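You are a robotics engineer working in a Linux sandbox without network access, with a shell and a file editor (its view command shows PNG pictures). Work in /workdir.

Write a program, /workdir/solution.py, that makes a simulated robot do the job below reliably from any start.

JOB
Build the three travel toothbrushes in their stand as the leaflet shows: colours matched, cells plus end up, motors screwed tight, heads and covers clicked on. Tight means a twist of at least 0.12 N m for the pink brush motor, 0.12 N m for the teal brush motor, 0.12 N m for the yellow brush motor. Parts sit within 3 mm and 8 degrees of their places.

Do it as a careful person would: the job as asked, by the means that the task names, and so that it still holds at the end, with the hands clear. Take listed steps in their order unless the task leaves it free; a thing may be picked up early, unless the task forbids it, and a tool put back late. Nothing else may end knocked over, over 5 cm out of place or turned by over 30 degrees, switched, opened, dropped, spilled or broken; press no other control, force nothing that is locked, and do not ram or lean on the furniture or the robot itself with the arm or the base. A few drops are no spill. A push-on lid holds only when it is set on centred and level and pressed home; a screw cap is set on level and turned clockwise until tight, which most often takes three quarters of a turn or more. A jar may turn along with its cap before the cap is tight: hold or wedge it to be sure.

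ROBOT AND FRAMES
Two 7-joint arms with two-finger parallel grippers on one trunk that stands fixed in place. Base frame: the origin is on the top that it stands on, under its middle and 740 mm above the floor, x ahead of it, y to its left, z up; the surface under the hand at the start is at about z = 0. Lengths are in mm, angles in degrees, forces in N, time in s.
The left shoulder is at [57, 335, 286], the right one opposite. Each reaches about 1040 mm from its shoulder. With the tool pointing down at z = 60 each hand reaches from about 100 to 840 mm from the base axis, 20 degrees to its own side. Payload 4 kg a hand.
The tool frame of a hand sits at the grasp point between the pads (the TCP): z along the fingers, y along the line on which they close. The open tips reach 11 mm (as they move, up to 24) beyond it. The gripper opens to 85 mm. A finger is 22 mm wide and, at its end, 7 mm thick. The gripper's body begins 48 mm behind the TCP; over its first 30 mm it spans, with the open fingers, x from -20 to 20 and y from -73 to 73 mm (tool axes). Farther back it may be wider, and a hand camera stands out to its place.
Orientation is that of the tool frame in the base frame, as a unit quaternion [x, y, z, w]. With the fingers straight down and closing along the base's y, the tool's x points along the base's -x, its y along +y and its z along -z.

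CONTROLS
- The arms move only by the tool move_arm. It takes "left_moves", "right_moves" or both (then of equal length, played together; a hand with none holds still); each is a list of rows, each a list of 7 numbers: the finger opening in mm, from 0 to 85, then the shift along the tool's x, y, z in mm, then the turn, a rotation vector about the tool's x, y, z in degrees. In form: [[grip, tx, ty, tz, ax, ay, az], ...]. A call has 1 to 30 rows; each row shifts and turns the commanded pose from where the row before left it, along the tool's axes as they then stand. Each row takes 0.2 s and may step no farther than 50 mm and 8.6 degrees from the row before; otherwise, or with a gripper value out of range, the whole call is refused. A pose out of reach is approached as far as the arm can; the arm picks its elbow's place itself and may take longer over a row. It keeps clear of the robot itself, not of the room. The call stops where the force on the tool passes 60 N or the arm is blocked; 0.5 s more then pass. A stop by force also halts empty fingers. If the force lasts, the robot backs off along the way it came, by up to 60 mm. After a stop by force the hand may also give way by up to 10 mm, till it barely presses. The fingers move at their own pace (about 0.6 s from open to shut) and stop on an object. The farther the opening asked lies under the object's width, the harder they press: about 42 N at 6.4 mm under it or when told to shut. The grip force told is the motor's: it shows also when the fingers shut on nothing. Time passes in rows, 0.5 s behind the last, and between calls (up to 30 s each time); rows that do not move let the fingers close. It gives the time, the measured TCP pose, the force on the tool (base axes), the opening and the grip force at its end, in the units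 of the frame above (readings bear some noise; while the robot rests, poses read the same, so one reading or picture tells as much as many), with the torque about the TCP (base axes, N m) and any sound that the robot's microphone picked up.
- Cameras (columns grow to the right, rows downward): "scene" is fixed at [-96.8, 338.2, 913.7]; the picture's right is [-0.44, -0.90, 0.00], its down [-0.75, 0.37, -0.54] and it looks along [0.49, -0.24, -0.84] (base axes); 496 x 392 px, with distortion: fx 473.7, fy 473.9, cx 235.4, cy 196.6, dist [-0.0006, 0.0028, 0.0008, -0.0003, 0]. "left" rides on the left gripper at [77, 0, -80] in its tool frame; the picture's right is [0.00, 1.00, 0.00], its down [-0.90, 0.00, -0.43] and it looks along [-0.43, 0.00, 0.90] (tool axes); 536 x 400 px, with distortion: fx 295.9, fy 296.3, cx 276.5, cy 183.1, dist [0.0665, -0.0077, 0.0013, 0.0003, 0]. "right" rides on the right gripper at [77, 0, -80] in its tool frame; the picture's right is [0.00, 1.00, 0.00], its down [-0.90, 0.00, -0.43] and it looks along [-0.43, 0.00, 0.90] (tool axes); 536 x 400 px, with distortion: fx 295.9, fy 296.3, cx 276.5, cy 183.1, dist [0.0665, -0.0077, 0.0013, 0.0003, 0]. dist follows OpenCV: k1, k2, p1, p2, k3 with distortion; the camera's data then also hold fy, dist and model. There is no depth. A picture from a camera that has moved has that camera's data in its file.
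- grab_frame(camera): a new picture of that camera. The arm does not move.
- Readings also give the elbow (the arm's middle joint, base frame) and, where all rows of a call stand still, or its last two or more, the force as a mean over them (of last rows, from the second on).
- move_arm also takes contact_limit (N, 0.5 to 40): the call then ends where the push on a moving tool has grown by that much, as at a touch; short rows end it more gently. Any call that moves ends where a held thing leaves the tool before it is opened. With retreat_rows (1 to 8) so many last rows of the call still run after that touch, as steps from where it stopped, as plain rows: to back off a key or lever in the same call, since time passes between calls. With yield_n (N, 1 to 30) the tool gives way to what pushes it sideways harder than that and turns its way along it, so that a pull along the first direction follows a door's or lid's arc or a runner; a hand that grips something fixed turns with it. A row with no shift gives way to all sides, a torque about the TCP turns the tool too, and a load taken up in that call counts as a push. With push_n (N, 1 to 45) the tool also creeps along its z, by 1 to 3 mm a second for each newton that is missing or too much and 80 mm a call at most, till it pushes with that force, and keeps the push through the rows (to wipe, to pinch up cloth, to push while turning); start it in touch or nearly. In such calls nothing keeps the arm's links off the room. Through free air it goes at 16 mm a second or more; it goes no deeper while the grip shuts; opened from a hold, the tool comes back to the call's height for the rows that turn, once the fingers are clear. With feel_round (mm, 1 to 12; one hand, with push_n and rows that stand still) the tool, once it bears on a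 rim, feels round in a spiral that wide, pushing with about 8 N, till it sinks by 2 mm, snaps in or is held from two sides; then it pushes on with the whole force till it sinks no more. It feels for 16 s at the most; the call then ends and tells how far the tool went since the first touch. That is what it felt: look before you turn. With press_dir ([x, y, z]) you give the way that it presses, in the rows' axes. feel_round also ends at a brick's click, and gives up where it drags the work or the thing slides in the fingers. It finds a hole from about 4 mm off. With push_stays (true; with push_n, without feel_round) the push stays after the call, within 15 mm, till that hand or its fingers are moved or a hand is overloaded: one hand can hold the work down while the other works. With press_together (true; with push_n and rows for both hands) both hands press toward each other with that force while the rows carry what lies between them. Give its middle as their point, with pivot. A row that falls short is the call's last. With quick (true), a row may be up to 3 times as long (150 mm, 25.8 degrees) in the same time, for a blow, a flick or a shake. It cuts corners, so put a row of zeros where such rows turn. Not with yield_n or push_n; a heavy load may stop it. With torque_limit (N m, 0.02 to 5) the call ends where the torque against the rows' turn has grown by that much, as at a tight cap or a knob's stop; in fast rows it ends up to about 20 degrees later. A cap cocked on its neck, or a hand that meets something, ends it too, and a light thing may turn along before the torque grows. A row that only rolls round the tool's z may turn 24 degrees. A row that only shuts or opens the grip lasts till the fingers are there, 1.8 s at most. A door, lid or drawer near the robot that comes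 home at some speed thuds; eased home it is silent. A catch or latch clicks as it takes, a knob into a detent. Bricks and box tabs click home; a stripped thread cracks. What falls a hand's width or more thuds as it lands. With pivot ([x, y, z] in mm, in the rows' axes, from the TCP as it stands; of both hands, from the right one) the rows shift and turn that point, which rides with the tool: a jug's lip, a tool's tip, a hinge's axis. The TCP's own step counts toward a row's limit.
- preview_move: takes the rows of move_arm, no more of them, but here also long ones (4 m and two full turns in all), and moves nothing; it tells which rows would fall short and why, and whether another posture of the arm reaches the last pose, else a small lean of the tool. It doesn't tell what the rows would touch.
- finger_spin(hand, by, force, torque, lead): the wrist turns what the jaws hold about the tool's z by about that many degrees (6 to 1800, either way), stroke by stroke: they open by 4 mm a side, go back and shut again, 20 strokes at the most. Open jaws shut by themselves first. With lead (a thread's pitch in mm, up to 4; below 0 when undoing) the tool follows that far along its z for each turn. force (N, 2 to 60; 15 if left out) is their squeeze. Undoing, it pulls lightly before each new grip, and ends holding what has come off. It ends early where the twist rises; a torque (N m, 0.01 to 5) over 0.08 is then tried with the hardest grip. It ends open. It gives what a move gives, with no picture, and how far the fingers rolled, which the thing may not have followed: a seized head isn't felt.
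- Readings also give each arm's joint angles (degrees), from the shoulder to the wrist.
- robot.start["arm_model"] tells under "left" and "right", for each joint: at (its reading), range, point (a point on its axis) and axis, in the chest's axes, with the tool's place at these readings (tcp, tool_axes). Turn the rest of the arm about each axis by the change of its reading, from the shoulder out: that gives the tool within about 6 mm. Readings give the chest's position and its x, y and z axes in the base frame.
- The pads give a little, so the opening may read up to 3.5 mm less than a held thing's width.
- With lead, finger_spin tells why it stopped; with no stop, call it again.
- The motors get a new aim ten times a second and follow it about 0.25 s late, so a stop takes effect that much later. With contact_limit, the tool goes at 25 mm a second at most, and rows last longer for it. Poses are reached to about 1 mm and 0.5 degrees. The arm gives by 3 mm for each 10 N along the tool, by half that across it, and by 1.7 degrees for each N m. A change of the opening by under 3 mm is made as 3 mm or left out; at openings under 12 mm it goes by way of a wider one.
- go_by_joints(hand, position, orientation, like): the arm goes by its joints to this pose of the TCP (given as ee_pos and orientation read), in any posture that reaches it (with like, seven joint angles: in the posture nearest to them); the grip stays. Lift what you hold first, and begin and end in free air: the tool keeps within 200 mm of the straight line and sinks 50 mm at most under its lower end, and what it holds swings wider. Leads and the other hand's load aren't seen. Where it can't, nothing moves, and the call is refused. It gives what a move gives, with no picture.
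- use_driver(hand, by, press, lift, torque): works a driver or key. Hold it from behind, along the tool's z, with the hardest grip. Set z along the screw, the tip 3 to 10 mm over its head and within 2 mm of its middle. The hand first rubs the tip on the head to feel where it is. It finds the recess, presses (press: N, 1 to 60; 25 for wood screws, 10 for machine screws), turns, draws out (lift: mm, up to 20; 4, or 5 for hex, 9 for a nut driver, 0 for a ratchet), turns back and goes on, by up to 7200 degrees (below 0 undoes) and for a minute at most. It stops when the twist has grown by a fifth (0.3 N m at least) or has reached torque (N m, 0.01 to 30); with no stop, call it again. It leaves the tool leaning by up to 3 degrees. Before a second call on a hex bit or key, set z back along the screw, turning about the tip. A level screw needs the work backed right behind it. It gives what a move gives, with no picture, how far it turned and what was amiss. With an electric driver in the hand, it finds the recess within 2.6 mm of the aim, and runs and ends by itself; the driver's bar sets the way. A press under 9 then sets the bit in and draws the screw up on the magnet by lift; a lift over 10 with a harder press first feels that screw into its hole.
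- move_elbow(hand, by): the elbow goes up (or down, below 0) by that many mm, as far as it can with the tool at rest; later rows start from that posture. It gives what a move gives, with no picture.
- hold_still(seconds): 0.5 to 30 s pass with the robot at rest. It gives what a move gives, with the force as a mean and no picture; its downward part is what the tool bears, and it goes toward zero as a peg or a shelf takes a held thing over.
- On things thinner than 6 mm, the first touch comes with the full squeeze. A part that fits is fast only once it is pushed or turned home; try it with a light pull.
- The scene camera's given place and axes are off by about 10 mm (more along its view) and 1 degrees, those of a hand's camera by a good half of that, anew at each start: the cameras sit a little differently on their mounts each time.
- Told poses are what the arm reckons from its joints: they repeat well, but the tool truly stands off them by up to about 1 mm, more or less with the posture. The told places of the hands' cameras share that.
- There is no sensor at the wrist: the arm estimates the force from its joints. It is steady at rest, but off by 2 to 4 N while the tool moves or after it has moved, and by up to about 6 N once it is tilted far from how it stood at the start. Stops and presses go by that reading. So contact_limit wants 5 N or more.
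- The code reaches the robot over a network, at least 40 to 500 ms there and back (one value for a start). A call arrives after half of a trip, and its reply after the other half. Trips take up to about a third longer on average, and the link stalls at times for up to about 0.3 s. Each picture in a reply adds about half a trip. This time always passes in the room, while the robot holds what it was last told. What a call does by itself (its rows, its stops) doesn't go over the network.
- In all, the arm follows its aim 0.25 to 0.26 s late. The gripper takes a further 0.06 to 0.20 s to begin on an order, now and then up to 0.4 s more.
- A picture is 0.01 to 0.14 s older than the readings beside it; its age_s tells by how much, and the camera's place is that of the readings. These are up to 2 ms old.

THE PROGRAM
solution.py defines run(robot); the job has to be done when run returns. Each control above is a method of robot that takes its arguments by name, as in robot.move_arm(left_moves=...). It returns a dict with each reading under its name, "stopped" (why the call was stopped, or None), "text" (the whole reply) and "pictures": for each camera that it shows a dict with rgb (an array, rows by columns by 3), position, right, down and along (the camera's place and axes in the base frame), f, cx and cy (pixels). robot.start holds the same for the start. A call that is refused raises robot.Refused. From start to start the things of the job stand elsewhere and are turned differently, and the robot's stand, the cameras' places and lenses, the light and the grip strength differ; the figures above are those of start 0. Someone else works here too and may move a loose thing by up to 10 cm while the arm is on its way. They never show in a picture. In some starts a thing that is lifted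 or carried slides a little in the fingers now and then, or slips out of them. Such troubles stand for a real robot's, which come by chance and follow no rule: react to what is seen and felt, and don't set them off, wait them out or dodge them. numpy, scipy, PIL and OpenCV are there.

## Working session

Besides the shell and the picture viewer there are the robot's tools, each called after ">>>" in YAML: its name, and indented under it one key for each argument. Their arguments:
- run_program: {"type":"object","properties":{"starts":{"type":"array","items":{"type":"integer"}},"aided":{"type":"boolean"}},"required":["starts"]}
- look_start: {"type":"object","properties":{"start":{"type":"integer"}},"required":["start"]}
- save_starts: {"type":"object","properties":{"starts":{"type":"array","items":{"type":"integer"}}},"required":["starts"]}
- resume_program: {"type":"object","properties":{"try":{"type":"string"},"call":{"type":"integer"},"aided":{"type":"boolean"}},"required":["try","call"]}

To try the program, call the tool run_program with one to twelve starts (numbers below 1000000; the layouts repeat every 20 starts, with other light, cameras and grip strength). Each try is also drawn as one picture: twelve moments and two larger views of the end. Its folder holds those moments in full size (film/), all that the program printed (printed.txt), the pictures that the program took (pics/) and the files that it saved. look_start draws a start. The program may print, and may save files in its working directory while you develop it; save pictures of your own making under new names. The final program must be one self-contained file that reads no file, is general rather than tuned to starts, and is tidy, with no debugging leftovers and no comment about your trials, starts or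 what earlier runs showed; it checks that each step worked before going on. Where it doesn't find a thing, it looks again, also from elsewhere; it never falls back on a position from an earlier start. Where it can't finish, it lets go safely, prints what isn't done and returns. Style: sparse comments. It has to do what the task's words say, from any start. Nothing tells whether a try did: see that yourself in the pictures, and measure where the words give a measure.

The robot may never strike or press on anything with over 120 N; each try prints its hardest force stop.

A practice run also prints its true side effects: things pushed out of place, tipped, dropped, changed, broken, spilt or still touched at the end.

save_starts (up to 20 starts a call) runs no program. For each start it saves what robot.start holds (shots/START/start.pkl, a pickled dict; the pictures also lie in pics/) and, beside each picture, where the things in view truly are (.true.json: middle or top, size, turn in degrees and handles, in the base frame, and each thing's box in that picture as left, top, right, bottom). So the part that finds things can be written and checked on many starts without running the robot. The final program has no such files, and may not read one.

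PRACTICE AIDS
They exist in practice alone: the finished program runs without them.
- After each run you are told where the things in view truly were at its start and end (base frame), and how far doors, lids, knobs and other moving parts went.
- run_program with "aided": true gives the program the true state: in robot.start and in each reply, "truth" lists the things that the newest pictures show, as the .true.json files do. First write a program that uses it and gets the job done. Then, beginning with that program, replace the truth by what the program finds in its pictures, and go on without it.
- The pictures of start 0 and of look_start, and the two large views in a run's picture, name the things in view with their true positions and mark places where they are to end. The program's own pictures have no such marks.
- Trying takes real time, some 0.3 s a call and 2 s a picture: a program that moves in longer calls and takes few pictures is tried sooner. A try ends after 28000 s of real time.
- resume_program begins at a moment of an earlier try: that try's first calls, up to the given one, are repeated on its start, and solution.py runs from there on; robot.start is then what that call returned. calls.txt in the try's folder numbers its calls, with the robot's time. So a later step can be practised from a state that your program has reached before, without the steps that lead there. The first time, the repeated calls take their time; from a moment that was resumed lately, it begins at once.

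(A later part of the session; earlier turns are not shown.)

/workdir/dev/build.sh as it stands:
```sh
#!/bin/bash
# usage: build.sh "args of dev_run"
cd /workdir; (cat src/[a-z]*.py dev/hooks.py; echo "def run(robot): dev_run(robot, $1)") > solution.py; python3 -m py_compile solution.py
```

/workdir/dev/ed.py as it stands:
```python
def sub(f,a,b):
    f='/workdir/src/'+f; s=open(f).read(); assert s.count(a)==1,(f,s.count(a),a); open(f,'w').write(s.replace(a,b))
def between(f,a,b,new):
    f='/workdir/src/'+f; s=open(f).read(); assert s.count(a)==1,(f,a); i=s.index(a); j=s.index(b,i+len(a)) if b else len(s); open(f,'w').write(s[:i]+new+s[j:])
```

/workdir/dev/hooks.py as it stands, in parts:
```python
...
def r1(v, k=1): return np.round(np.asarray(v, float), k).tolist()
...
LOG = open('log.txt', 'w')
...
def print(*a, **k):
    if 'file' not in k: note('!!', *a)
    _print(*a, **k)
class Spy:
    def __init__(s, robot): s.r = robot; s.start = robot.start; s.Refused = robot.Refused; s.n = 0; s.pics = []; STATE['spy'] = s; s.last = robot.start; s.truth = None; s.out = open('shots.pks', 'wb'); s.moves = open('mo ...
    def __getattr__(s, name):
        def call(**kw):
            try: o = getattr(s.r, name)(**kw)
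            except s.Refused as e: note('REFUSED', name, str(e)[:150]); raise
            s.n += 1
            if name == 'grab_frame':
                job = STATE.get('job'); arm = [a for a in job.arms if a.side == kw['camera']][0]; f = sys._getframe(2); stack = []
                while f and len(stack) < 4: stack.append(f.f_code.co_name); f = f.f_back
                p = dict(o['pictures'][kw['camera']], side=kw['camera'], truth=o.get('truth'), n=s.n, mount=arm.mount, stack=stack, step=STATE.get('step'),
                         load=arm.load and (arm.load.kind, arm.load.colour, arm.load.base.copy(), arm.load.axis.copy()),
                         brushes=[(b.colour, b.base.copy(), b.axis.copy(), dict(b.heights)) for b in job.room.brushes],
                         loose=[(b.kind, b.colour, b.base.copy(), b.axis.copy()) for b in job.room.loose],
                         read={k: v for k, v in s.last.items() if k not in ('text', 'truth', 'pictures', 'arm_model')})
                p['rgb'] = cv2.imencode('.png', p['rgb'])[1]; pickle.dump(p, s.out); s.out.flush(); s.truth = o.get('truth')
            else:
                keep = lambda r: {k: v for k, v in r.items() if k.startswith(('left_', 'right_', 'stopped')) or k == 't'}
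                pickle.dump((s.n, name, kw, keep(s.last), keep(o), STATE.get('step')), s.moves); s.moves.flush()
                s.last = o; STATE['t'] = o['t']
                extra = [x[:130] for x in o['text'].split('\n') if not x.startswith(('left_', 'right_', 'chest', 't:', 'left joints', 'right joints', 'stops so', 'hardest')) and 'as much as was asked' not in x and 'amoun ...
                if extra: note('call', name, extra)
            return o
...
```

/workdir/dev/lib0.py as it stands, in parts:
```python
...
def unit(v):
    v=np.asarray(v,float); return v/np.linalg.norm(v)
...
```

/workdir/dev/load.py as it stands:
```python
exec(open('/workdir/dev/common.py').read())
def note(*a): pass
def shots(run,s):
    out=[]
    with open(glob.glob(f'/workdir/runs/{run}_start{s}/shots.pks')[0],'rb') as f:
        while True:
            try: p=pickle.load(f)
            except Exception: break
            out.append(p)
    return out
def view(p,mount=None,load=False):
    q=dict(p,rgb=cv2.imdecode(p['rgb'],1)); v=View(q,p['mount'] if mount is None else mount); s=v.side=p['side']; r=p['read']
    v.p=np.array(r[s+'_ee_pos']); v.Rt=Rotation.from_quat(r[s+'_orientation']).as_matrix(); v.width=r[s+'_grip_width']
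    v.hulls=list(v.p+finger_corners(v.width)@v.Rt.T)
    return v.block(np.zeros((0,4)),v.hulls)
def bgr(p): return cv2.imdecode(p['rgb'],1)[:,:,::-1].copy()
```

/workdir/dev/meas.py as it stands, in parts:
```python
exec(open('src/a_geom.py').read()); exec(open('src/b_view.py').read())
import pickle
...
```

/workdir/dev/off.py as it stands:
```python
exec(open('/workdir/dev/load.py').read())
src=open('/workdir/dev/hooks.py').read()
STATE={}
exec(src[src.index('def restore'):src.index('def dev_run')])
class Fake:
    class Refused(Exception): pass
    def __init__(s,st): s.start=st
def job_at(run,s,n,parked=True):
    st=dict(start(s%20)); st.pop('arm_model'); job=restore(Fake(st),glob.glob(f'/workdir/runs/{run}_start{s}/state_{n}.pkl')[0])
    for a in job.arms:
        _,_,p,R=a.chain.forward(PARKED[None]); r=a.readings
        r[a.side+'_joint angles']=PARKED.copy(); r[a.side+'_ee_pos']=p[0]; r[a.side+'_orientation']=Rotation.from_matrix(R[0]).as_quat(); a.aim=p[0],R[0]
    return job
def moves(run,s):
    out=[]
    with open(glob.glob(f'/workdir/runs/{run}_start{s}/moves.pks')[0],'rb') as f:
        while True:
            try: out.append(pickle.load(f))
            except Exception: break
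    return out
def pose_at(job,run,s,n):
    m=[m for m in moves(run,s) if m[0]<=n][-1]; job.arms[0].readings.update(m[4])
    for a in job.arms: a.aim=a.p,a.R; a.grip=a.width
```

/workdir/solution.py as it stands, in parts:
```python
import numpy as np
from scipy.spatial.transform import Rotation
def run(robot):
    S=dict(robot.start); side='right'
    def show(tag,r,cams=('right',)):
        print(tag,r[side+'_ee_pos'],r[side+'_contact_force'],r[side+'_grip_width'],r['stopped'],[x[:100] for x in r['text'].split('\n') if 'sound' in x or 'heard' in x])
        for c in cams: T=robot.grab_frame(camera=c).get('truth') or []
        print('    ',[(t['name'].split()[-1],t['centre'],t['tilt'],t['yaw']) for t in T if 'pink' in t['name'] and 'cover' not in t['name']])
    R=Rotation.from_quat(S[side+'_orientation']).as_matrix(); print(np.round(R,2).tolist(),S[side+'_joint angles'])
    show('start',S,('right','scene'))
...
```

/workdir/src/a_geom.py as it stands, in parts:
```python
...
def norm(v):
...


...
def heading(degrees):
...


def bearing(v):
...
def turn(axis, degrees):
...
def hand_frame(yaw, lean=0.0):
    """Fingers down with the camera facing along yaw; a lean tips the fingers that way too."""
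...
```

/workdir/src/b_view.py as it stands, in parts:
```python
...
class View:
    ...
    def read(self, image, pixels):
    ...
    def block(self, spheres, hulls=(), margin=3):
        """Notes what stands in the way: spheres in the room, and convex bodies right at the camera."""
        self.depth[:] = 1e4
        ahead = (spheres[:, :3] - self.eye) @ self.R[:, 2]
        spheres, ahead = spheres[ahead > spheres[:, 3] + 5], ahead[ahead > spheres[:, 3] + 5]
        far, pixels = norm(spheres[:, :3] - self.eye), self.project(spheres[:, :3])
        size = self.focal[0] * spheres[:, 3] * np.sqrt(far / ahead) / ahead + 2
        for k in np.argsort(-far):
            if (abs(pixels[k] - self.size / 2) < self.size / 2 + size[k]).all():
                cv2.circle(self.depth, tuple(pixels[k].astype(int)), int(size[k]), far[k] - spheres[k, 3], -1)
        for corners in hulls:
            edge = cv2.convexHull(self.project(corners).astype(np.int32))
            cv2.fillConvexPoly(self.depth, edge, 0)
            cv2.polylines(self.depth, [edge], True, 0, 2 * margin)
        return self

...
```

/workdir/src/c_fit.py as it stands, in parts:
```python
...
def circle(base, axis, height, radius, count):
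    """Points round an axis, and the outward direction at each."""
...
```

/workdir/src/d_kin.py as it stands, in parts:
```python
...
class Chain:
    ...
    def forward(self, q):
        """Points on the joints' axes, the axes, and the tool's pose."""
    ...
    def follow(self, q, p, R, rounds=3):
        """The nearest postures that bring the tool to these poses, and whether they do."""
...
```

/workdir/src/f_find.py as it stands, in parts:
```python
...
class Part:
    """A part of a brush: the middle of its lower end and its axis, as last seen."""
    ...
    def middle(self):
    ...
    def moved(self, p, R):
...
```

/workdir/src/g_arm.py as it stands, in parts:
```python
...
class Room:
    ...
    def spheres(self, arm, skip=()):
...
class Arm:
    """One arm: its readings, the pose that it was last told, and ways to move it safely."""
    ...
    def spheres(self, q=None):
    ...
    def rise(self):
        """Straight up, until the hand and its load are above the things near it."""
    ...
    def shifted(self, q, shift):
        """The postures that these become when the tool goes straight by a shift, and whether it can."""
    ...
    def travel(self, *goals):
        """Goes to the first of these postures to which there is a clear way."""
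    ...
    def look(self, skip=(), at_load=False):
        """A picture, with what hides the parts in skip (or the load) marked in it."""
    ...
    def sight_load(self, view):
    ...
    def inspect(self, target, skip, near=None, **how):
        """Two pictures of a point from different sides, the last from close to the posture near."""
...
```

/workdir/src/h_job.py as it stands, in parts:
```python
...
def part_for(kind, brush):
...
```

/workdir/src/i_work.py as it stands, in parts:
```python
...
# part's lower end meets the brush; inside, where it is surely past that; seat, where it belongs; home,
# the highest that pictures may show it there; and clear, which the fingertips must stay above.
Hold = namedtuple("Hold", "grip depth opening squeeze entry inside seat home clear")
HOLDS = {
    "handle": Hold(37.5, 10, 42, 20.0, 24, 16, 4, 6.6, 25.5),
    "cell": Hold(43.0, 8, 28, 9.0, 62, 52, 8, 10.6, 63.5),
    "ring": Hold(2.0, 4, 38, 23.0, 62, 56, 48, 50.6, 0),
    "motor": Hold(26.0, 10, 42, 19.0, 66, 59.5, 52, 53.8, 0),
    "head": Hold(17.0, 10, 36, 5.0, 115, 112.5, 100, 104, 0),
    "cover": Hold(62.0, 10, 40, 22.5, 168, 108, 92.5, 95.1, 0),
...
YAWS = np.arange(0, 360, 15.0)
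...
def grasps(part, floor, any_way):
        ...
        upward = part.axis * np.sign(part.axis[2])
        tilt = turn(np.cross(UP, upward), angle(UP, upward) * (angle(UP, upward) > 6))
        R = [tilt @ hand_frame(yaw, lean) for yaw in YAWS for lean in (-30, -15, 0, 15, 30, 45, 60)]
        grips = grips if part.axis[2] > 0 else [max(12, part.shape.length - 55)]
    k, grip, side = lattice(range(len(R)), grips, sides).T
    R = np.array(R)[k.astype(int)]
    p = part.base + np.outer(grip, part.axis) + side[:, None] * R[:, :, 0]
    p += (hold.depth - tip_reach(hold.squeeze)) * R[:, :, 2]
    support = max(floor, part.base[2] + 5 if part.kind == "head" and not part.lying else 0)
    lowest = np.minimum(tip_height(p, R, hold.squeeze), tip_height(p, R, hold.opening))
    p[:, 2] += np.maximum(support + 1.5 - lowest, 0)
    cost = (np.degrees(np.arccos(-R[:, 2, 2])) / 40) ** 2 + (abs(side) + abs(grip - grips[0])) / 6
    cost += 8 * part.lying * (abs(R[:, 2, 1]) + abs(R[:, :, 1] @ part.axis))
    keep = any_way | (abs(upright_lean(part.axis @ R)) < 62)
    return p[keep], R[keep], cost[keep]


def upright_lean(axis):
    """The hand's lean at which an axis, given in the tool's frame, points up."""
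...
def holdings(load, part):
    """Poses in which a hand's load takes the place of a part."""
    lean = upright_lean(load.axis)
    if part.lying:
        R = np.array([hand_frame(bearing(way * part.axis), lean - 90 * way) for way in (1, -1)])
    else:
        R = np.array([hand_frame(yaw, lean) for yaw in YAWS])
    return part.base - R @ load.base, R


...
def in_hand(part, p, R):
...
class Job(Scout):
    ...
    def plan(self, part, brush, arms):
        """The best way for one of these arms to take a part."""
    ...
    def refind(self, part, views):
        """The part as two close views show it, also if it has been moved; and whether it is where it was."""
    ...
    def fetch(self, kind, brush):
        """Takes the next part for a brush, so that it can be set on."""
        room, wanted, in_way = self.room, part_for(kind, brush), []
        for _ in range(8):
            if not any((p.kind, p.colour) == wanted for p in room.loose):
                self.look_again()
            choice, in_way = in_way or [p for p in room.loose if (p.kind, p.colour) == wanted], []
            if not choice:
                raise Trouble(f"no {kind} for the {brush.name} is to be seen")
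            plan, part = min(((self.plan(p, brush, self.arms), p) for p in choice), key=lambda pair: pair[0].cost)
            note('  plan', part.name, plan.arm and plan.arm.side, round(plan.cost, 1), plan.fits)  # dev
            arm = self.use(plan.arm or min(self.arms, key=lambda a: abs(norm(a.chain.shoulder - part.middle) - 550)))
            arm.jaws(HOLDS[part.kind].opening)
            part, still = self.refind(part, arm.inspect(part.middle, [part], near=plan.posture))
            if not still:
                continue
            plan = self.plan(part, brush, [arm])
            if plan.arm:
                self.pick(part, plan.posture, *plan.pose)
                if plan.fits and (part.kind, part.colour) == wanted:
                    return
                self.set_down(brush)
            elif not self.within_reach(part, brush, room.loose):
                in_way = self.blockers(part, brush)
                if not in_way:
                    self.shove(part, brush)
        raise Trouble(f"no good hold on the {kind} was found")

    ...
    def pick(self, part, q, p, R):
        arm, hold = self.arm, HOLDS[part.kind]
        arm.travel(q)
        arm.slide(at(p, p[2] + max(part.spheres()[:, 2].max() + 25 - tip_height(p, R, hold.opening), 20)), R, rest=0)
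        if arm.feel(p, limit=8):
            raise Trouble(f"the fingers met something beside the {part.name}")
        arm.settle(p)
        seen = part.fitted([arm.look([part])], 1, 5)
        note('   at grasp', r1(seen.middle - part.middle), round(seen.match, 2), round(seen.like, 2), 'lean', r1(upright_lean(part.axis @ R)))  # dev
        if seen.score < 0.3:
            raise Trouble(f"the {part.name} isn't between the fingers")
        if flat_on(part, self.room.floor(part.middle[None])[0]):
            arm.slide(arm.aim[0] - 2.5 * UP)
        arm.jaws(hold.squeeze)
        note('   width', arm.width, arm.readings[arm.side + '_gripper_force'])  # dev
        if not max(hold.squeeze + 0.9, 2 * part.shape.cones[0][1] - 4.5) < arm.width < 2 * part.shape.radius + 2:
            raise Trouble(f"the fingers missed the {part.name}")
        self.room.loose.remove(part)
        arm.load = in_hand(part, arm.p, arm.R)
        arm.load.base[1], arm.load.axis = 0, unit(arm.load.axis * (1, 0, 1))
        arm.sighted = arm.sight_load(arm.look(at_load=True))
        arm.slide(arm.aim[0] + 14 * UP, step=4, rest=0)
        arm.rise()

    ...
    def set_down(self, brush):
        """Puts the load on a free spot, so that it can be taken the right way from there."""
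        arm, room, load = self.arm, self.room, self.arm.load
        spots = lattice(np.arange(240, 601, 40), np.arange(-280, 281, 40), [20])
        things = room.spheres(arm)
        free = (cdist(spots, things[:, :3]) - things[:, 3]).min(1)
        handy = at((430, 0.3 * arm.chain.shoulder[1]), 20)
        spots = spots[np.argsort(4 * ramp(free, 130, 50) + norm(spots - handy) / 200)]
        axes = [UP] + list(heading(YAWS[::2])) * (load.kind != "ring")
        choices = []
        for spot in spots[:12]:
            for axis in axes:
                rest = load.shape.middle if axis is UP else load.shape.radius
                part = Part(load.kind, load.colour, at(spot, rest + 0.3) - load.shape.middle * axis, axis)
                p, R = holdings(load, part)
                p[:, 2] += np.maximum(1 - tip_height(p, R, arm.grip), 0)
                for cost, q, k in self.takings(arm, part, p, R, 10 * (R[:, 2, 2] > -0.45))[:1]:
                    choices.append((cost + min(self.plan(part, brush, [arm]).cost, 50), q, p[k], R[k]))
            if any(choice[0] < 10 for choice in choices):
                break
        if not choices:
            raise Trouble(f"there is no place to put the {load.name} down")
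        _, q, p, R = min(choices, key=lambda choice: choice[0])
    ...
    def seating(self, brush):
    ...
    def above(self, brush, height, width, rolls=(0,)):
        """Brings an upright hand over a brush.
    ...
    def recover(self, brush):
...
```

View /workdir/runs/032_start207/film.png

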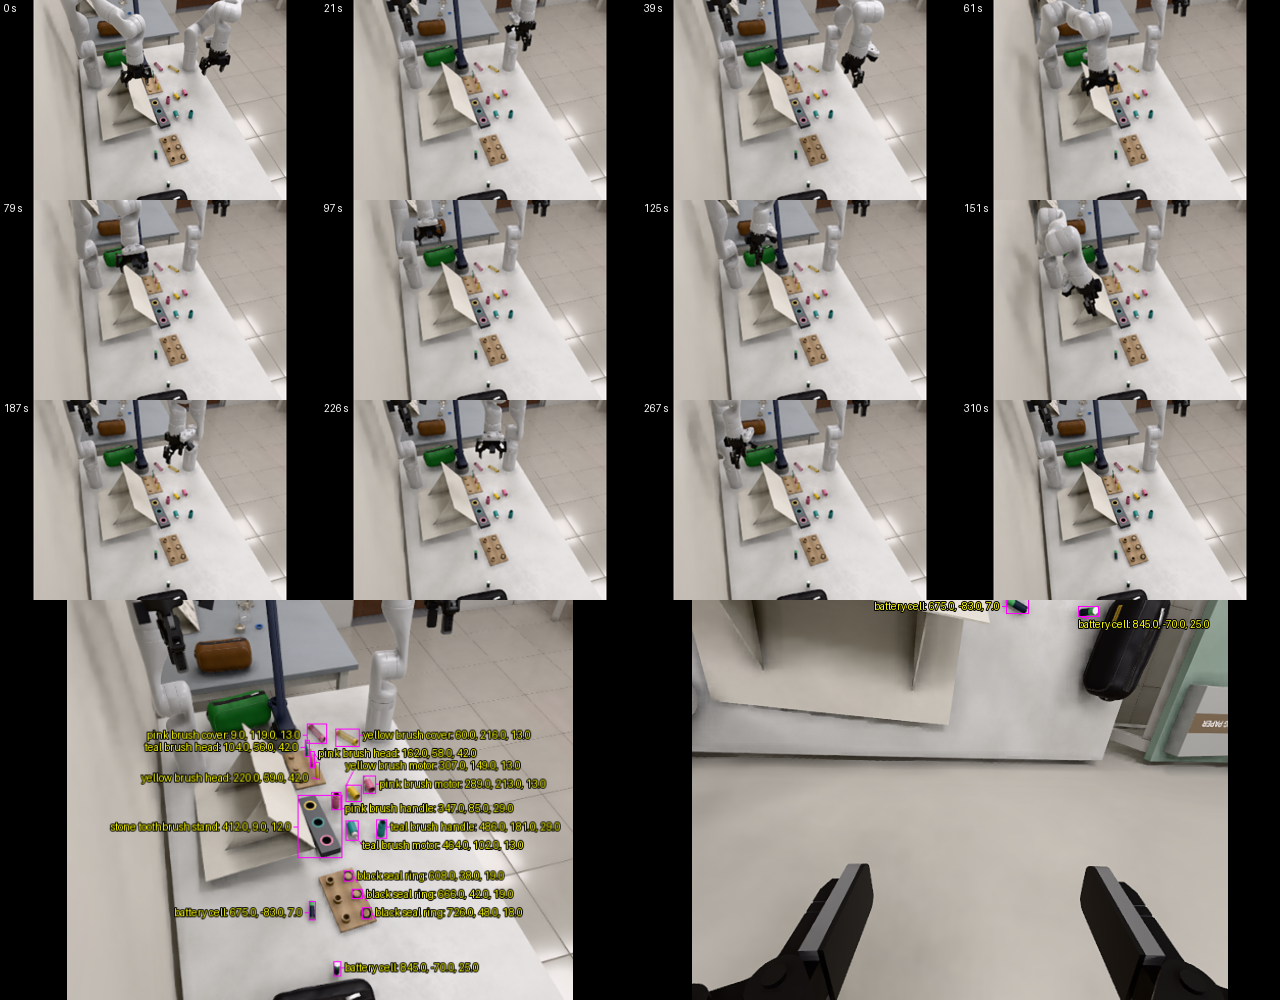

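```bash
cd /workdir; for f in runs/02[6-9]_*/log.txt runs/030_*/log.txt; do n=$(grep -c "slipped out" $f); m=$(grep -c "has slid" $f); [ $((n+m)) -gt 0 ] && echo -n "${f:5:12}:$n/$m "; done; echo; grep -h -B1 "has slid" runs/02[6-9]_*/log.txt runs/030_*/log.txt | grep -v "^--" | cut -c1-140; cat dev/t_slide.py | head -30
```

```text
026_start10/:1/0 026_start11/:1/0 026_start16/:4/0 026_start17/:1/0 026_start18/:2/1 026_start19/:1/0 028_start101:1/0 028_start102:1/0 028_start105:2/0 028_start115:1/0 029_start110:1/1 029_start111:2/0 029_start125:2/1 030_start114:1/0 030_start117:0/1 030_start122:1/0 030_start128:2/0 
[945|93|522]    load [2.0, -0.1, 0.7, 0.0, -1.2, -0.0, 0.0] amount 0.67 match 0.59 0.11 101 width 26.9
[945|93|522] !! pink brush, ring: the ring has slid in the fingers
[733|66|407]    load [1.9, 0.4, 5.7, -0.2, 0.2, 0.0, -0.0] amount 1.57 match 0.72 0.77 88 width 14.0
[733|66|407] !! pink brush, cell: the cell has slid in the fingers
[2157|102|1064]    load [2.2, 0.1, 3.3, 0.2, -11.5, 0.0, -0.0] amount 1.44 match 0.33 0.42 36 width 12.7
[2157|102|1064] !! yellow brush, head: the yellow head has slid in the fingers
[1733|99|993]    load [2.7, -0.0, 1.0, 0.1, -9.2, 0.0, 0.0] amount 1.15 match 0.7 0.62 47 width 12.4
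[1733|99|993] !! yellow brush, head: the yellow head has slid in the fingers
exec(open('/workdir/dev/load.py').read())
run=sys.argv[1]
for s in map(int,sys.argv[2:]):
    ref=None
    for p in shots(run,s):
        if not p['load'] or not p['truth']: continue
        k,c,b,a=p['load']; r=p['read']; sd=p['side']; P=np.array(r[sd+'_ee_pos']); R=Rotation.from_quat(r[sd+'_orientation']).as_matrix()
        h=Part(k,c,b,a).moved(P,R); cen=h.base+h.shape.length/2*h.axis
        t=min((t for t in p['truth'] if k in t['name']),key=lambda t:norm(cen-t['centre']),default=None)
        if t is None or norm(cen-t['centre'])>40: continue
        off=(t['centre']-cen)@R; dt=t['tilt']-angle(h.axis,UP)
        if p['stack'][0]=='pick': ref=off; continue
        if ref is not None and (norm(off-ref)>2.4 or abs(dt)>2.5): print(s,p['n'],k,c,p['stack'][0],'L',round(float(upright_lean(a))),'off',r1(off-ref),'world',r1(R@(off-ref)),'dtilt',r1(dt),'w',r[sd+'_grip_width'])
```

```bash
cd /workdir; mkdir -p bak; cp -r src bak/src_032; grep -n "# dev" src/g_arm.py; cat > /tmp/e1.py <<'E'
exec(open('/workdir/dev/ed.py').read())
f='i_work.py'
sub(f,'"head": Hold(17.0, 10,','"head": Hold(14.0, 10,')
sub(f,'part.base[2] + 5 if part.kind == "head"','part.base[2] + 2 if part.kind == "head"')
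sub(f,'''# the highest that pictures may show it there; and clear, which the fingertips must stay above.
''','''# the highest that pictures may show it there; and clear, which the fingertips must stay above.
# A head is taken low, so that the pads end below its bristles and can't catch on their back.
''')
sub(f,'''    keep = any_way | (abs(upright_lean(part.axis @ R)) < 62)
''','''    lean = upright_lean(part.axis @ R)
    cost += 5 * ((lean < -140) | (lean > 140))  # from such a hold it can hardly be laid down
    keep = any_way | (abs(lean) < 62)
''')
sub(f,'''R = np.array([hand_frame(yaw, lean) for yaw in YAWS])
    return part.base - R @ load.base, R''','''R = np.array([hand_frame(yaw, lean + 180 * (part.axis[2] < 0)) for yaw in YAWS])
    return part.base - R @ load.base, R''')
sub(f,'''        axes = [UP] + list(heading(YAWS[::2])) * (load.kind != "ring")
''','''        shape = load.shape
        rests = [(UP, shape.middle), (-UP, shape.length - shape.middle)]
        rests += [(axis, shape.radius) for axis in heading(YAWS[::2]) if load.kind != "ring"]
''')
sub(f,'''            for axis in axes:
                rest = load.shape.middle if axis is UP else load.shape.radius
                part = Part(load.kind, load.colour, at(spot, rest + 0.3) - load.shape.middle * axis, axis)
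''','''            for axis, rest in rests:
                part = Part(load.kind, load.colour, at(spot, rest + 0.3) - shape.middle * axis, axis)
''')
sub(f,'''            part, still = self.refind(part, arm.inspect(part.middle, [part], near=plan.posture))
''','''            slant = (28, 45, 15)[max(self.setbacks - 1, 0) % 3]
            part, still = self.refind(part, arm.inspect(part.middle, [part], near=plan.posture, slant=slant))
''')
sub(f,"cost += 5 * ((lean < -140) | (lean > 140))","cost += 5 * (abs(lean) > 142)")
between('b_view.py','''        for k in np.argsort(-far):''','''        for corners in hulls:''','''        shown = (abs(pixels - self.size / 2) < self.size / 2 + size[:, None]).all(1)
        discs = np.vstack([np.column_stack([pixels, wide * size, far - bulge * spheres[:, 3]])[shown]
                           for wide, bulge in ((1, 0.3), (0.92, 0.65), (0.7, 1))])
        for x, y, radius, depth in discs[np.argsort(-discs[:, 3])].tolist():
            cv2.circle(self.depth, (int(x), int(y)), int(radius), depth, -1)
''')
E
python3 /tmp/e1.py; sed -n '/def sight_load/,/def viewpoints/p' src/g_arm.py; cat dev/common.py
```

```text
61:    moment = property(lambda self: np.array(self.readings[self.side + "_moment"]))  # dev
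135:            note('   felt', r1(here), r1(self.p - here), r1(self.force))  # dev
329:        note('   load', r1(slid), 'amount', r1(amount(slid), 2), 'match', round(before.match, 2), round(fit.match, 2), fit.count, 'width', self.width)  # dev
    def sight_load(self, view):
        held = self.load.moved(self.p, self.R)
        return Fit([view], held.shape, held.colour, held.base, held.axis, (3, 0.3, 3, 0.3, 5, 0.3), frame=self.R)

    def check_load(self, adjust):
        """Looks whether the load still sits in the fingers where it is thought to, or as it looked when taken.

        A small difference may be the picture's fault, and is taken over only with adjust.
        """
        fit, before = self.sight_load(self.look(at_load=True)), self.sighted
        sight = unit(self.load.middle - CAMERA)

        def amount(slid):
            return max(norm(np.cross(slid[:3], sight)) / 3, norm(slid[:3]) / 9, abs(slid[4]) / 8)

        slid = min(fit.moved, fit.moved - before.moved, key=amount)
        note('   load', r1(slid), 'amount', r1(amount(slid), 2), 'match', round(before.match, 2), round(fit.match, 2), fit.count, 'width', self.width)  # dev
        askew = amount(slid) > 1 or fit.match < 0.4 * before.match
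        if askew or adjust:
            middle = self.load.middle + slid[:3]
            self.load.axis = turn((0, 1, 0), slid[4]) @ self.load.axis
            self.load.base = middle - self.load.shape.middle * self.load.axis
        if askew:
            raise Trouble(f"the {self.load.name} has slid in the fingers")

    def viewpoints(self, target, skip, near, ranges=(175, 240), slant=28.0, size=16.0):
import pickle,time,json,glob,sys,os
sys.path.insert(0,'/workdir/dev')
for f in sorted(glob.glob('/workdir/src/*.py')): exec(compile(open(f).read(),f,'exec'))
from sheet import sheet
def start(s): return pickle.load(open(f'/workdir/shots/{s}/start.pkl','rb'))
def r1(v,k=1): return np.round(np.asarray(v,float),k).tolist()
def pic(f):
    d=json.load(open(f[:-4]+'.json')); d['rgb']=cv2.imread(f)[:,:,::-1].copy(); return d
def truth(s):
    seen={}
    for c in ['scene','left','right']:
        for t in json.load(open(f'/workdir/shots/{s}/pics/000_{c}.true.json'))['things']: seen[(t['name'],tuple(t['centre']))]=t
    return list(seen.values())
```

```bash
cd /workdir; cat > /tmp/e1.py <<'E'
exec(open('/workdir/dev/ed.py').read())
between('g_arm.py','''    def sight_load(self, view):''','''    def check_load''','''    def sight_load(self, swings=(0,), drops=(0,)):
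        """The load's best fit to a new picture, tried as if it had swung and dropped in the fingers by so much."""
        view, load, fits = self.look(at_load=True), self.load, []
        lever = ((load.middle - 14 * UP) @ load.axis) * load.axis
        for swing, drop in itertools.product(swings, drops):
            R = turn((0, 1, 0), swing)
            shift = R @ (lever - drop * load.axis) - lever
            held = load.moved(load.middle + shift - R @ load.middle, R).moved(self.p, self.R)
            fit = Fit([view], held.shape, held.colour, held.base, held.axis, (3, 0.3, 3, 0.3, 5, 0.3), frame=self.R)
            fit.moved[:5] += np.r_[shift, 0, swing]
            fits.append((fit.match - 0.12 * bool(swing or drop), fit))
        return max(fits, key=lambda entry: entry[0])[1]

''')
sub('g_arm.py','self.sight_load(self.look(at_load=True)), self.sighted','self.sight_load(range(-18, 19, 6), (0, 6)), self.sighted')
sub('i_work.py','arm.sight_load(arm.look(at_load=True))','arm.sight_load()')
s=open('/workdir/dev/hooks.py').read()
s=s.replace("s.out = open('shots.pks', 'wb'); ","s.k = 0; ").replace("pickle.dump(p, s.out); s.out.flush(); ","out = open(f'shots{s.k // 80:02d}.pks', 'ab'); pickle.dump(p, out); out.close(); s.k += 1; ")
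open('/workdir/dev/hooks.py','w').write(s)
s=open('/workdir/dev/load.py').read()
s=s.replace("""    with open(glob.glob(f'/workdir/runs/{run}_start{s}/shots.pks')[0],'rb') as f:
""","""    for f in [open(n,'rb') for n in sorted(glob.glob(f'/workdir/runs/{run}_start{s}/shots*.pks'))]:
""")
open('/workdir/dev/load.py','w').write(s)
E
python3 /tmp/e1.py; ls -la runs/*/shots*.pks 2>/dev/null | awk '{print $5,$9}' | tail -12
cat > dev/t_fetch.py <<'E'
# planning-only Monte Carlo of fetch: random dropped poses
exec(open('/workdir/dev/off.py').read())
seed=int(sys.argv[1]); rng=np.random.default_rng(seed); N=int(sys.argv[2])
runs=[d.split('/')[-1].split('_start') for d in sorted(glob.glob('/workdir/runs/029_*')+glob.glob('/workdir/runs/030_*'))]
def setq(a,q):
    _,_,p,R=a.chain.forward(q[None]); r=a.readings
    r[a.side+'_joint angles']=q.copy(); r[a.side+'_ee_pos']=p[0]; r[a.side+'_orientation']=Rotation.from_matrix(R[0]).as_quat(); a.aim=p[0],R[0]
def slide(a,p,R=None,**k):
    q,_=a.shifted(a.q[None],p-a.p); q,_=a.chain.follow(q,p[None],(a.R if R is None else R)[None]); setq(a,q[0]); return False
def jaws(a,w): a.grip=w; a.readings[a.side+'_grip_width']=w
Arm.slide=slide; Arm.jaws=jaws; Arm.leg=lambda a,q: setq(a,q); Arm.play=lambda a,*x,**k: False; Arm.look=lambda a,*x,**k: None
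Job.refind=lambda s,part,v:(part,True)
def pick(s,part,q,p,R):
    a=s.arm; a.travel(q); a.slide(p,R); a.jaws(HOLDS[part.kind].squeeze); s.room.loose.remove(part); a.load=in_hand(part,a.p,a.R)
    a.load.base[1],a.load.axis=0,unit(a.load.axis*(1,0,1)); a.rise(); LOG.append(f'pick {part.kind} L{upright_lean(a.load.axis):.0f}')
Job.pick=pick
def note(*a):
    if 'shove' in a[0] or 'set down' in a[0]: LOG.append(a[0].strip())
for it in range(N):
    run,s=runs[rng.integers(len(runs))]; s=int(s)
    ns=sorted(int(f.split('_')[-1][:-4]) for f in glob.glob(f'/workdir/runs/{run}_start{s}/state_*.pkl'))
    i=rng.integers(18); job=job_at(run,s,ns[i]); room=job.room; kind=STEPS[i//3]; brush=room.brushes[i%3]
    old=[p for p in room.loose if (p.kind,p.colour)==part_for(kind,brush)]
    room.loose=[p for p in room.loose if p not in old]; sh=SHAPES[kind]
    mode=rng.choice(['lie','roll','roll','up','down']) if kind in('handle','cell','cover') else 'up' if kind=='ring' else rng.choice(['lie','roll'])
    T=room.spheres(job.arms[0]); gap=lambda p:(cdist(p.spheres()[:,:3],T[:,:3])-p.spheres()[:,3:]-T[:,3]).min()
    while True:
        ax=UP if mode=='up' else -UP if mode=='down' else heading(rng.uniform(0,360))
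        z={'up':sh.middle,'down':sh.length-sh.middle}.get(mode,sh.radius)
        m=np.array([rng.uniform(120,700),rng.uniform(-330,330),z]); part=Part(*part_for(kind,brush),m-sh.middle*ax,ax)
        over=T[(norm(T[:,:2]-m[:2])<40)&(T[:,2]>100)&(T[:,3]<15)]
        if gap(part)>0 and not len(over) and all(m@n<o-200 for n,o in room.walls): break
    if mode=='roll':
        d=np.cross(UP,ax)*3
        for k in range(120):
            nx=part.moved(d,np.eye(3))
            if gap(nx)<-1 or not(-50<nx.middle[0]<850 and abs(nx.middle[1])<450): break
            part=nx
    room.loose.append(part); LOG=[]; t=time.time(); res='FAIL'
    for job.setbacks in range(1,4):
        try:
            job.recover(brush); job.fetch(kind,brush); job.seating(brush); res='ok'; break
        except job.mishaps as e: LOG.append('!'+str(e)[:50]); job.arm.balks+=isinstance(e,Balk)
    if res!='ok' or len(LOG)>1: print(res,run,s,ns[i],kind,mode,r1(part.middle,0),round(bearing(ax)),LOG[:9],round(time.time()-t),flush=True)
    else: print('ok',flush=True)
E
(OMP_NUM_THREADS=1 timeout 550 python3 dev/t_fetch.py 1 60 > /tmp/o1 2>&1 &  OMP_NUM_THREADS=1 timeout 550 python3 dev/t_fetch.py 2 60 > /tmp/o2 2>&1; wait); cat /tmp/o1 /tmp/o2 | grep -c "^ok"; cat /tmp/o1 /tmp/o2 | grep -v "^ok$" | cut -c1-260
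```

```text
8297709 runs/023_start6/shots.pks
18964228 runs/023_start8/shots.pks
40421847 runs/024_start15/shots.pks
13550154 runs/026_start7/shots.pks
8002508 runs/031_start121/shots.pks
118
ok 029 125 553 motor roll [168.0, 67.0, 13.0] -162 ['pick motor L-105', 'set down', 'pick motor L60'] 6
ok 030 135 1049 cover roll [189.0, 64.0, 13.0] -174 ['pick cover L-105', 'set down', 'pick cover L45'] 5
ok 030 117 1059 cover roll [435.0, -147.0, 13.0] -177 ['shove', 'pick cover L-120', 'set down', 'pick cover L45'] 7
ok 029 103 174 handle roll [590.0, -210.0, 12.0] -114 ['pick handle L45', 'set down', 'pick handle L0'] 6
ok 030 126 980 cover down [400.0, 261.0, 42.0] -180 ['pick cover L-135', 'set down', 'pick cover L60'] 4
ok 030 135 997 head lie [262.0, 177.0, 6.0] -122 ['pick head L-75', 'set down', 'pick head L45'] 5
ok 030 126 980 cover roll [391.0, 58.0, 13.0] -68 ['shove', 'pick cover L60'] 3
ok 030 126 1044 cover roll [615.0, 449.0, 13.0] -10 ['pick cover L-90', 'set down', 'pick cover L45'] 6
ok 030 114 928 head roll [455.0, -109.0, 6.0] 130 ['pick cover L59', 'set down', 'pick head L60'] 8
ok 030 122 299 cell roll [231.0, 239.0, 7.0] 159 ['pick cover L76', 'set down', 'pick cell L75', 'set down', 'pick cell L60'] 9
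ok 030 122 167 handle roll [363.0, 148.0, 12.0] -158 ['pick handle L-90', 'set down', 'pick handle L45'] 6
ok 029 112 592 motor roll [820.0, 299.0, 13.0] -50 ['pick motor L-105', 'set down', 'pick motor L45'] 5
FAIL 029 112 300 cell roll [116.0, 305.0, 7.0] 90 ['shove', 'pick cell L120', 'set down', 'pick cell L105', 'set down', 'pick cell L105', 'set down', 'pick cell L105', 'set down'] 290
ok 029 111 1002 head lie [271.0, -156.0, 6.0] -144 ['pick head L-90', 'set down', 'pick head L60'] 6
ok 030 126 1044 cover down [173.0, 87.0, 42.0] -180 ['pick cover L-135', 'set down', 'pick cover L60'] 9
ok 030 116 129 handle roll [490.0, -190.0, 12.0] -158 ['pick handle L120', 'set down', 'pick handle L-60'] 9
ok 029 120 463 motor lie [150.0, -190.0, 13.0] 24 ['pick motor L90', 'set down', 'pick motor L45'] 8
ok 030 135 445 ring up [160.0, -277.0, 2.0] 0 ['pick ring L0', 'set down', 'pick ring L-0'] 6
ok 029 112 214 cell roll [510.0, 144.0, 7.0] 102 ['pick cover L-60', 'set down', 'pick cell L60'] 7
ok 030 114 307 cell roll [439.0, -44.0, 7.0] 135 ['pick motor L-76', 'set down', 'pick cell L90', 'set down', 'pick cell L60'] 17
ok 030 122 167 handle down [376.0, -40.0, 29.0] -180 ['pick handle L-135', 'set down', 'pick handle L45'] 6
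ok 029 110 797 motor roll [388.0, 104.0, 13.0] 36 ['pick motor L105', 'set down', 'pick motor L60'] 5
ok 029 125 983 head roll [484.0, -15.0, 6.0] -127 ['pick head L-105', 'set down', 'pick head L-45'] 6
ok 030 118 237 cell down [434.0, -65.0, 26.0] -180 ['pick cell L-135', 'set down', 'pick cell L60'] 7
ok 029 124 305 cell roll [271.0, -75.0, 7.0] -175 ['pick motor L59', 'set down', 'pick cell L60'] 8
ok 030 126 261 cell lie [501.0, 41.0, 7.0] 99 ['pick cell L-120', 'set down', 'pick cell L60'] 20
FAIL 030 128 329 cell roll [317.0, -311.0, 7.0] -110 ["!the cell is out of the hands' reach", "!the cell is out of the hands' reach", "!the cell is out of the hands' reach"] 24
ok 030 135 231 cell roll [413.0, 52.0, 7.0] 146 ['pick cell L-120', 'set down', 'pick cell L45'] 6
ok 030 117 914 head roll [114.0, -291.0, 6.0] 78 ['pick head L-60', 'set down', 'pick head L-0'] 5
ok 030 114 928 head roll [613.0, -64.0, 6.0] -37 ['pick head L105', 'set down', 'pick head L45'] 7
ok 029 125 983 head roll [112.0, -173.0, 6.0] 71 ['pick head L-90', 'set down', 'pick head L45'] 7
ok 029 110 84 handle roll [294.0, 70.0, 12.0] 82 ['shove', 'pick handle L-90', 'set down', 'pick handle L45'] 10
ok 029 124 85 handle roll [722.0, 198.0, 12.0] -119 ['pick handle L-105', 'set down', 'pick handle L45'] 10
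ok 029 112 925 head lie [480.0, -75.0, 6.0] 92 ['pick head L90', 'set down', 'pick head L45'] 5
ok 030 116 603 motor lie [646.0, 113.0, 13.0] 1 ['pick motor L105', 'set down', 'pick motor L60'] 6
ok 029 124 956 cover down [601.0, 305.0, 42.0] -180 ['pick cover L-135', 'set down', 'pick cover L60'] 5
ok 029 110 978 head lie [535.0, -173.0, 6.0] 97 ['pick head L-105', 'set down', 'pick head L60'] 6
ok 030 121 214 cell roll [676.0, -104.0, 7.0] 102 ['pick motor L-75', 'set down', 'pick cell L90', 'set down', 'pick cell L60'] 13
ok 029 109 864 head roll [115.0, 258.0, 6.0] 95 ['pick head L120', 'set down', 'pick head L45'] 5
ok 030 121 260 cell down [219.0, -229.0, 26.0] -180 ['pick cell L-135', 'set down', 'pick cell L60'] 17
ok 030 126 1130 cover down [262.0, 65.0, 42.0] -180 ['pick cover L-135', 'set down', 'pick cover L60'] 8
ok 030 114 84 handle down [406.0, -169.0, 29.0] -180 ['pick handle L-135', 'set down', 'pick handle L45'] 8
ok 030 117 470 motor roll [-48.0, -223.0, 13.0] 93 ['pick motor L-90', 'set down', 'pick motor L60'] 8
ok 030 122 299 cell lie [225.0, -132.0, 7.0] -94 ['pick cell L-90', 'set down', 'pick cell L45'] 8
ok 029 113 130 handle down [331.0, 103.0, 29.0] -180 ['pick handle L-135', 'set down', 'pick handle L45'] 8
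ok 029 120 214 cell roll [827.0, 226.0, 7.0] -98 ['pick cell L-90', 'set down', 'pick cell L45'] 7
ok 030 126 1044 cover roll [427.0, 277.0, 13.0] -132 ['pick cover L105', 'set down', 'pick cover L45'] 6
ok 029 125 1135 head roll [56.0, -14.0, 6.0] 88 ['shove', 'pick head L105', 'set down', 'pick head L-45'] 6
ok 029 112 876 head roll [11.0, 67.0, 6.0] 118 ['pick head L-75', 'set down', 'pick head L60'] 3
ok 030 135 318 cell down [478.0, 96.0, 26.0] -180 ['pick cell L-135', 'set down', 'pick cell L60'] 6
ok 029 125 1252 cover down [215.0, 262.0, 42.0] -180 ['pick cover L-135', 'set down', 'pick cover L60'] 5
```

```bash
cd /workdir; python3 - <<'E'
exec(open('/workdir/dev/ed.py').read())
sub('i_work.py','''    cost += 5 * (abs(lean) > 142)  # from such a hold it can hardly be laid down
    keep = any_way | (abs(lean) < 62)
''','''    if any_way:
        cant_stand, cant_lie = abs(lean + 6) > 56, abs(lean) > 142
        cost += 3 * cant_stand + 5 * cant_lie
    keep = any_way | (abs(lean) < 62)
''')
E
(OMP_NUM_THREADS=1 timeout 560 python3 dev/t_fetch.py 1 140 > /tmp/o1 2>&1 &  OMP_NUM_THREADS=1 timeout 560 python3 dev/t_fetch.py 3 140 > /tmp/o2 2>&1; wait); cat /tmp/o1 /tmp/o2 | grep -c "^ok"; cat /tmp/o1 /tmp/o2 | grep -E "^FAIL|set down.*set down|Error" | cut -c1-260
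```

```text
276
ok 030 122 299 cell roll [231.0, 239.0, 7.0] 159 ['pick cover L76', 'set down', 'pick cell L75', 'set down', 'pick cell L60'] 9
ok 029 112 300 cell roll [116.0, 305.0, 7.0] 90 ['shove', 'pick cell L120', 'set down', 'pick cell L-60', 'set down', 'pick cell L-0'] 26
ok 030 114 307 cell roll [439.0, -44.0, 7.0] 135 ['pick motor L-61', 'set down', 'pick cell L90', 'set down', 'pick cell L60'] 13
FAIL 030 135 997 head roll [358.0, -357.0, 6.0] -123 ["!the pink head is out of the hands' reach", "!the pink head is out of the hands' reach", "!the pink head is out of the hands' reach"] 22
FAIL 030 126 1044 cover roll [353.0, 179.0, 13.0] -55 ["!the pink cover is out of the hands' reach", "!the pink cover is out of the hands' reach", "!the pink cover is out of the hands' reach"] 19
FAIL 029 109 128 handle roll [217.0, -155.0, 12.0] -101 ["!the pink handle is out of the hands' reach", "!the pink handle is out of the hands' reach", "!the pink handle is out of the hands' reach"] 7
FAIL 030 135 403 ring up [132.0, 322.0, 2.0] 0 ["!the ring is out of the hands' reach", "!the ring is out of the hands' reach", "!the ring is out of the hands' reach"] 1
```

```bash
cd /workdir; dev/final.sh; dev/build.sh ""
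```

```text
1988 lines; long: []
unused: []
```

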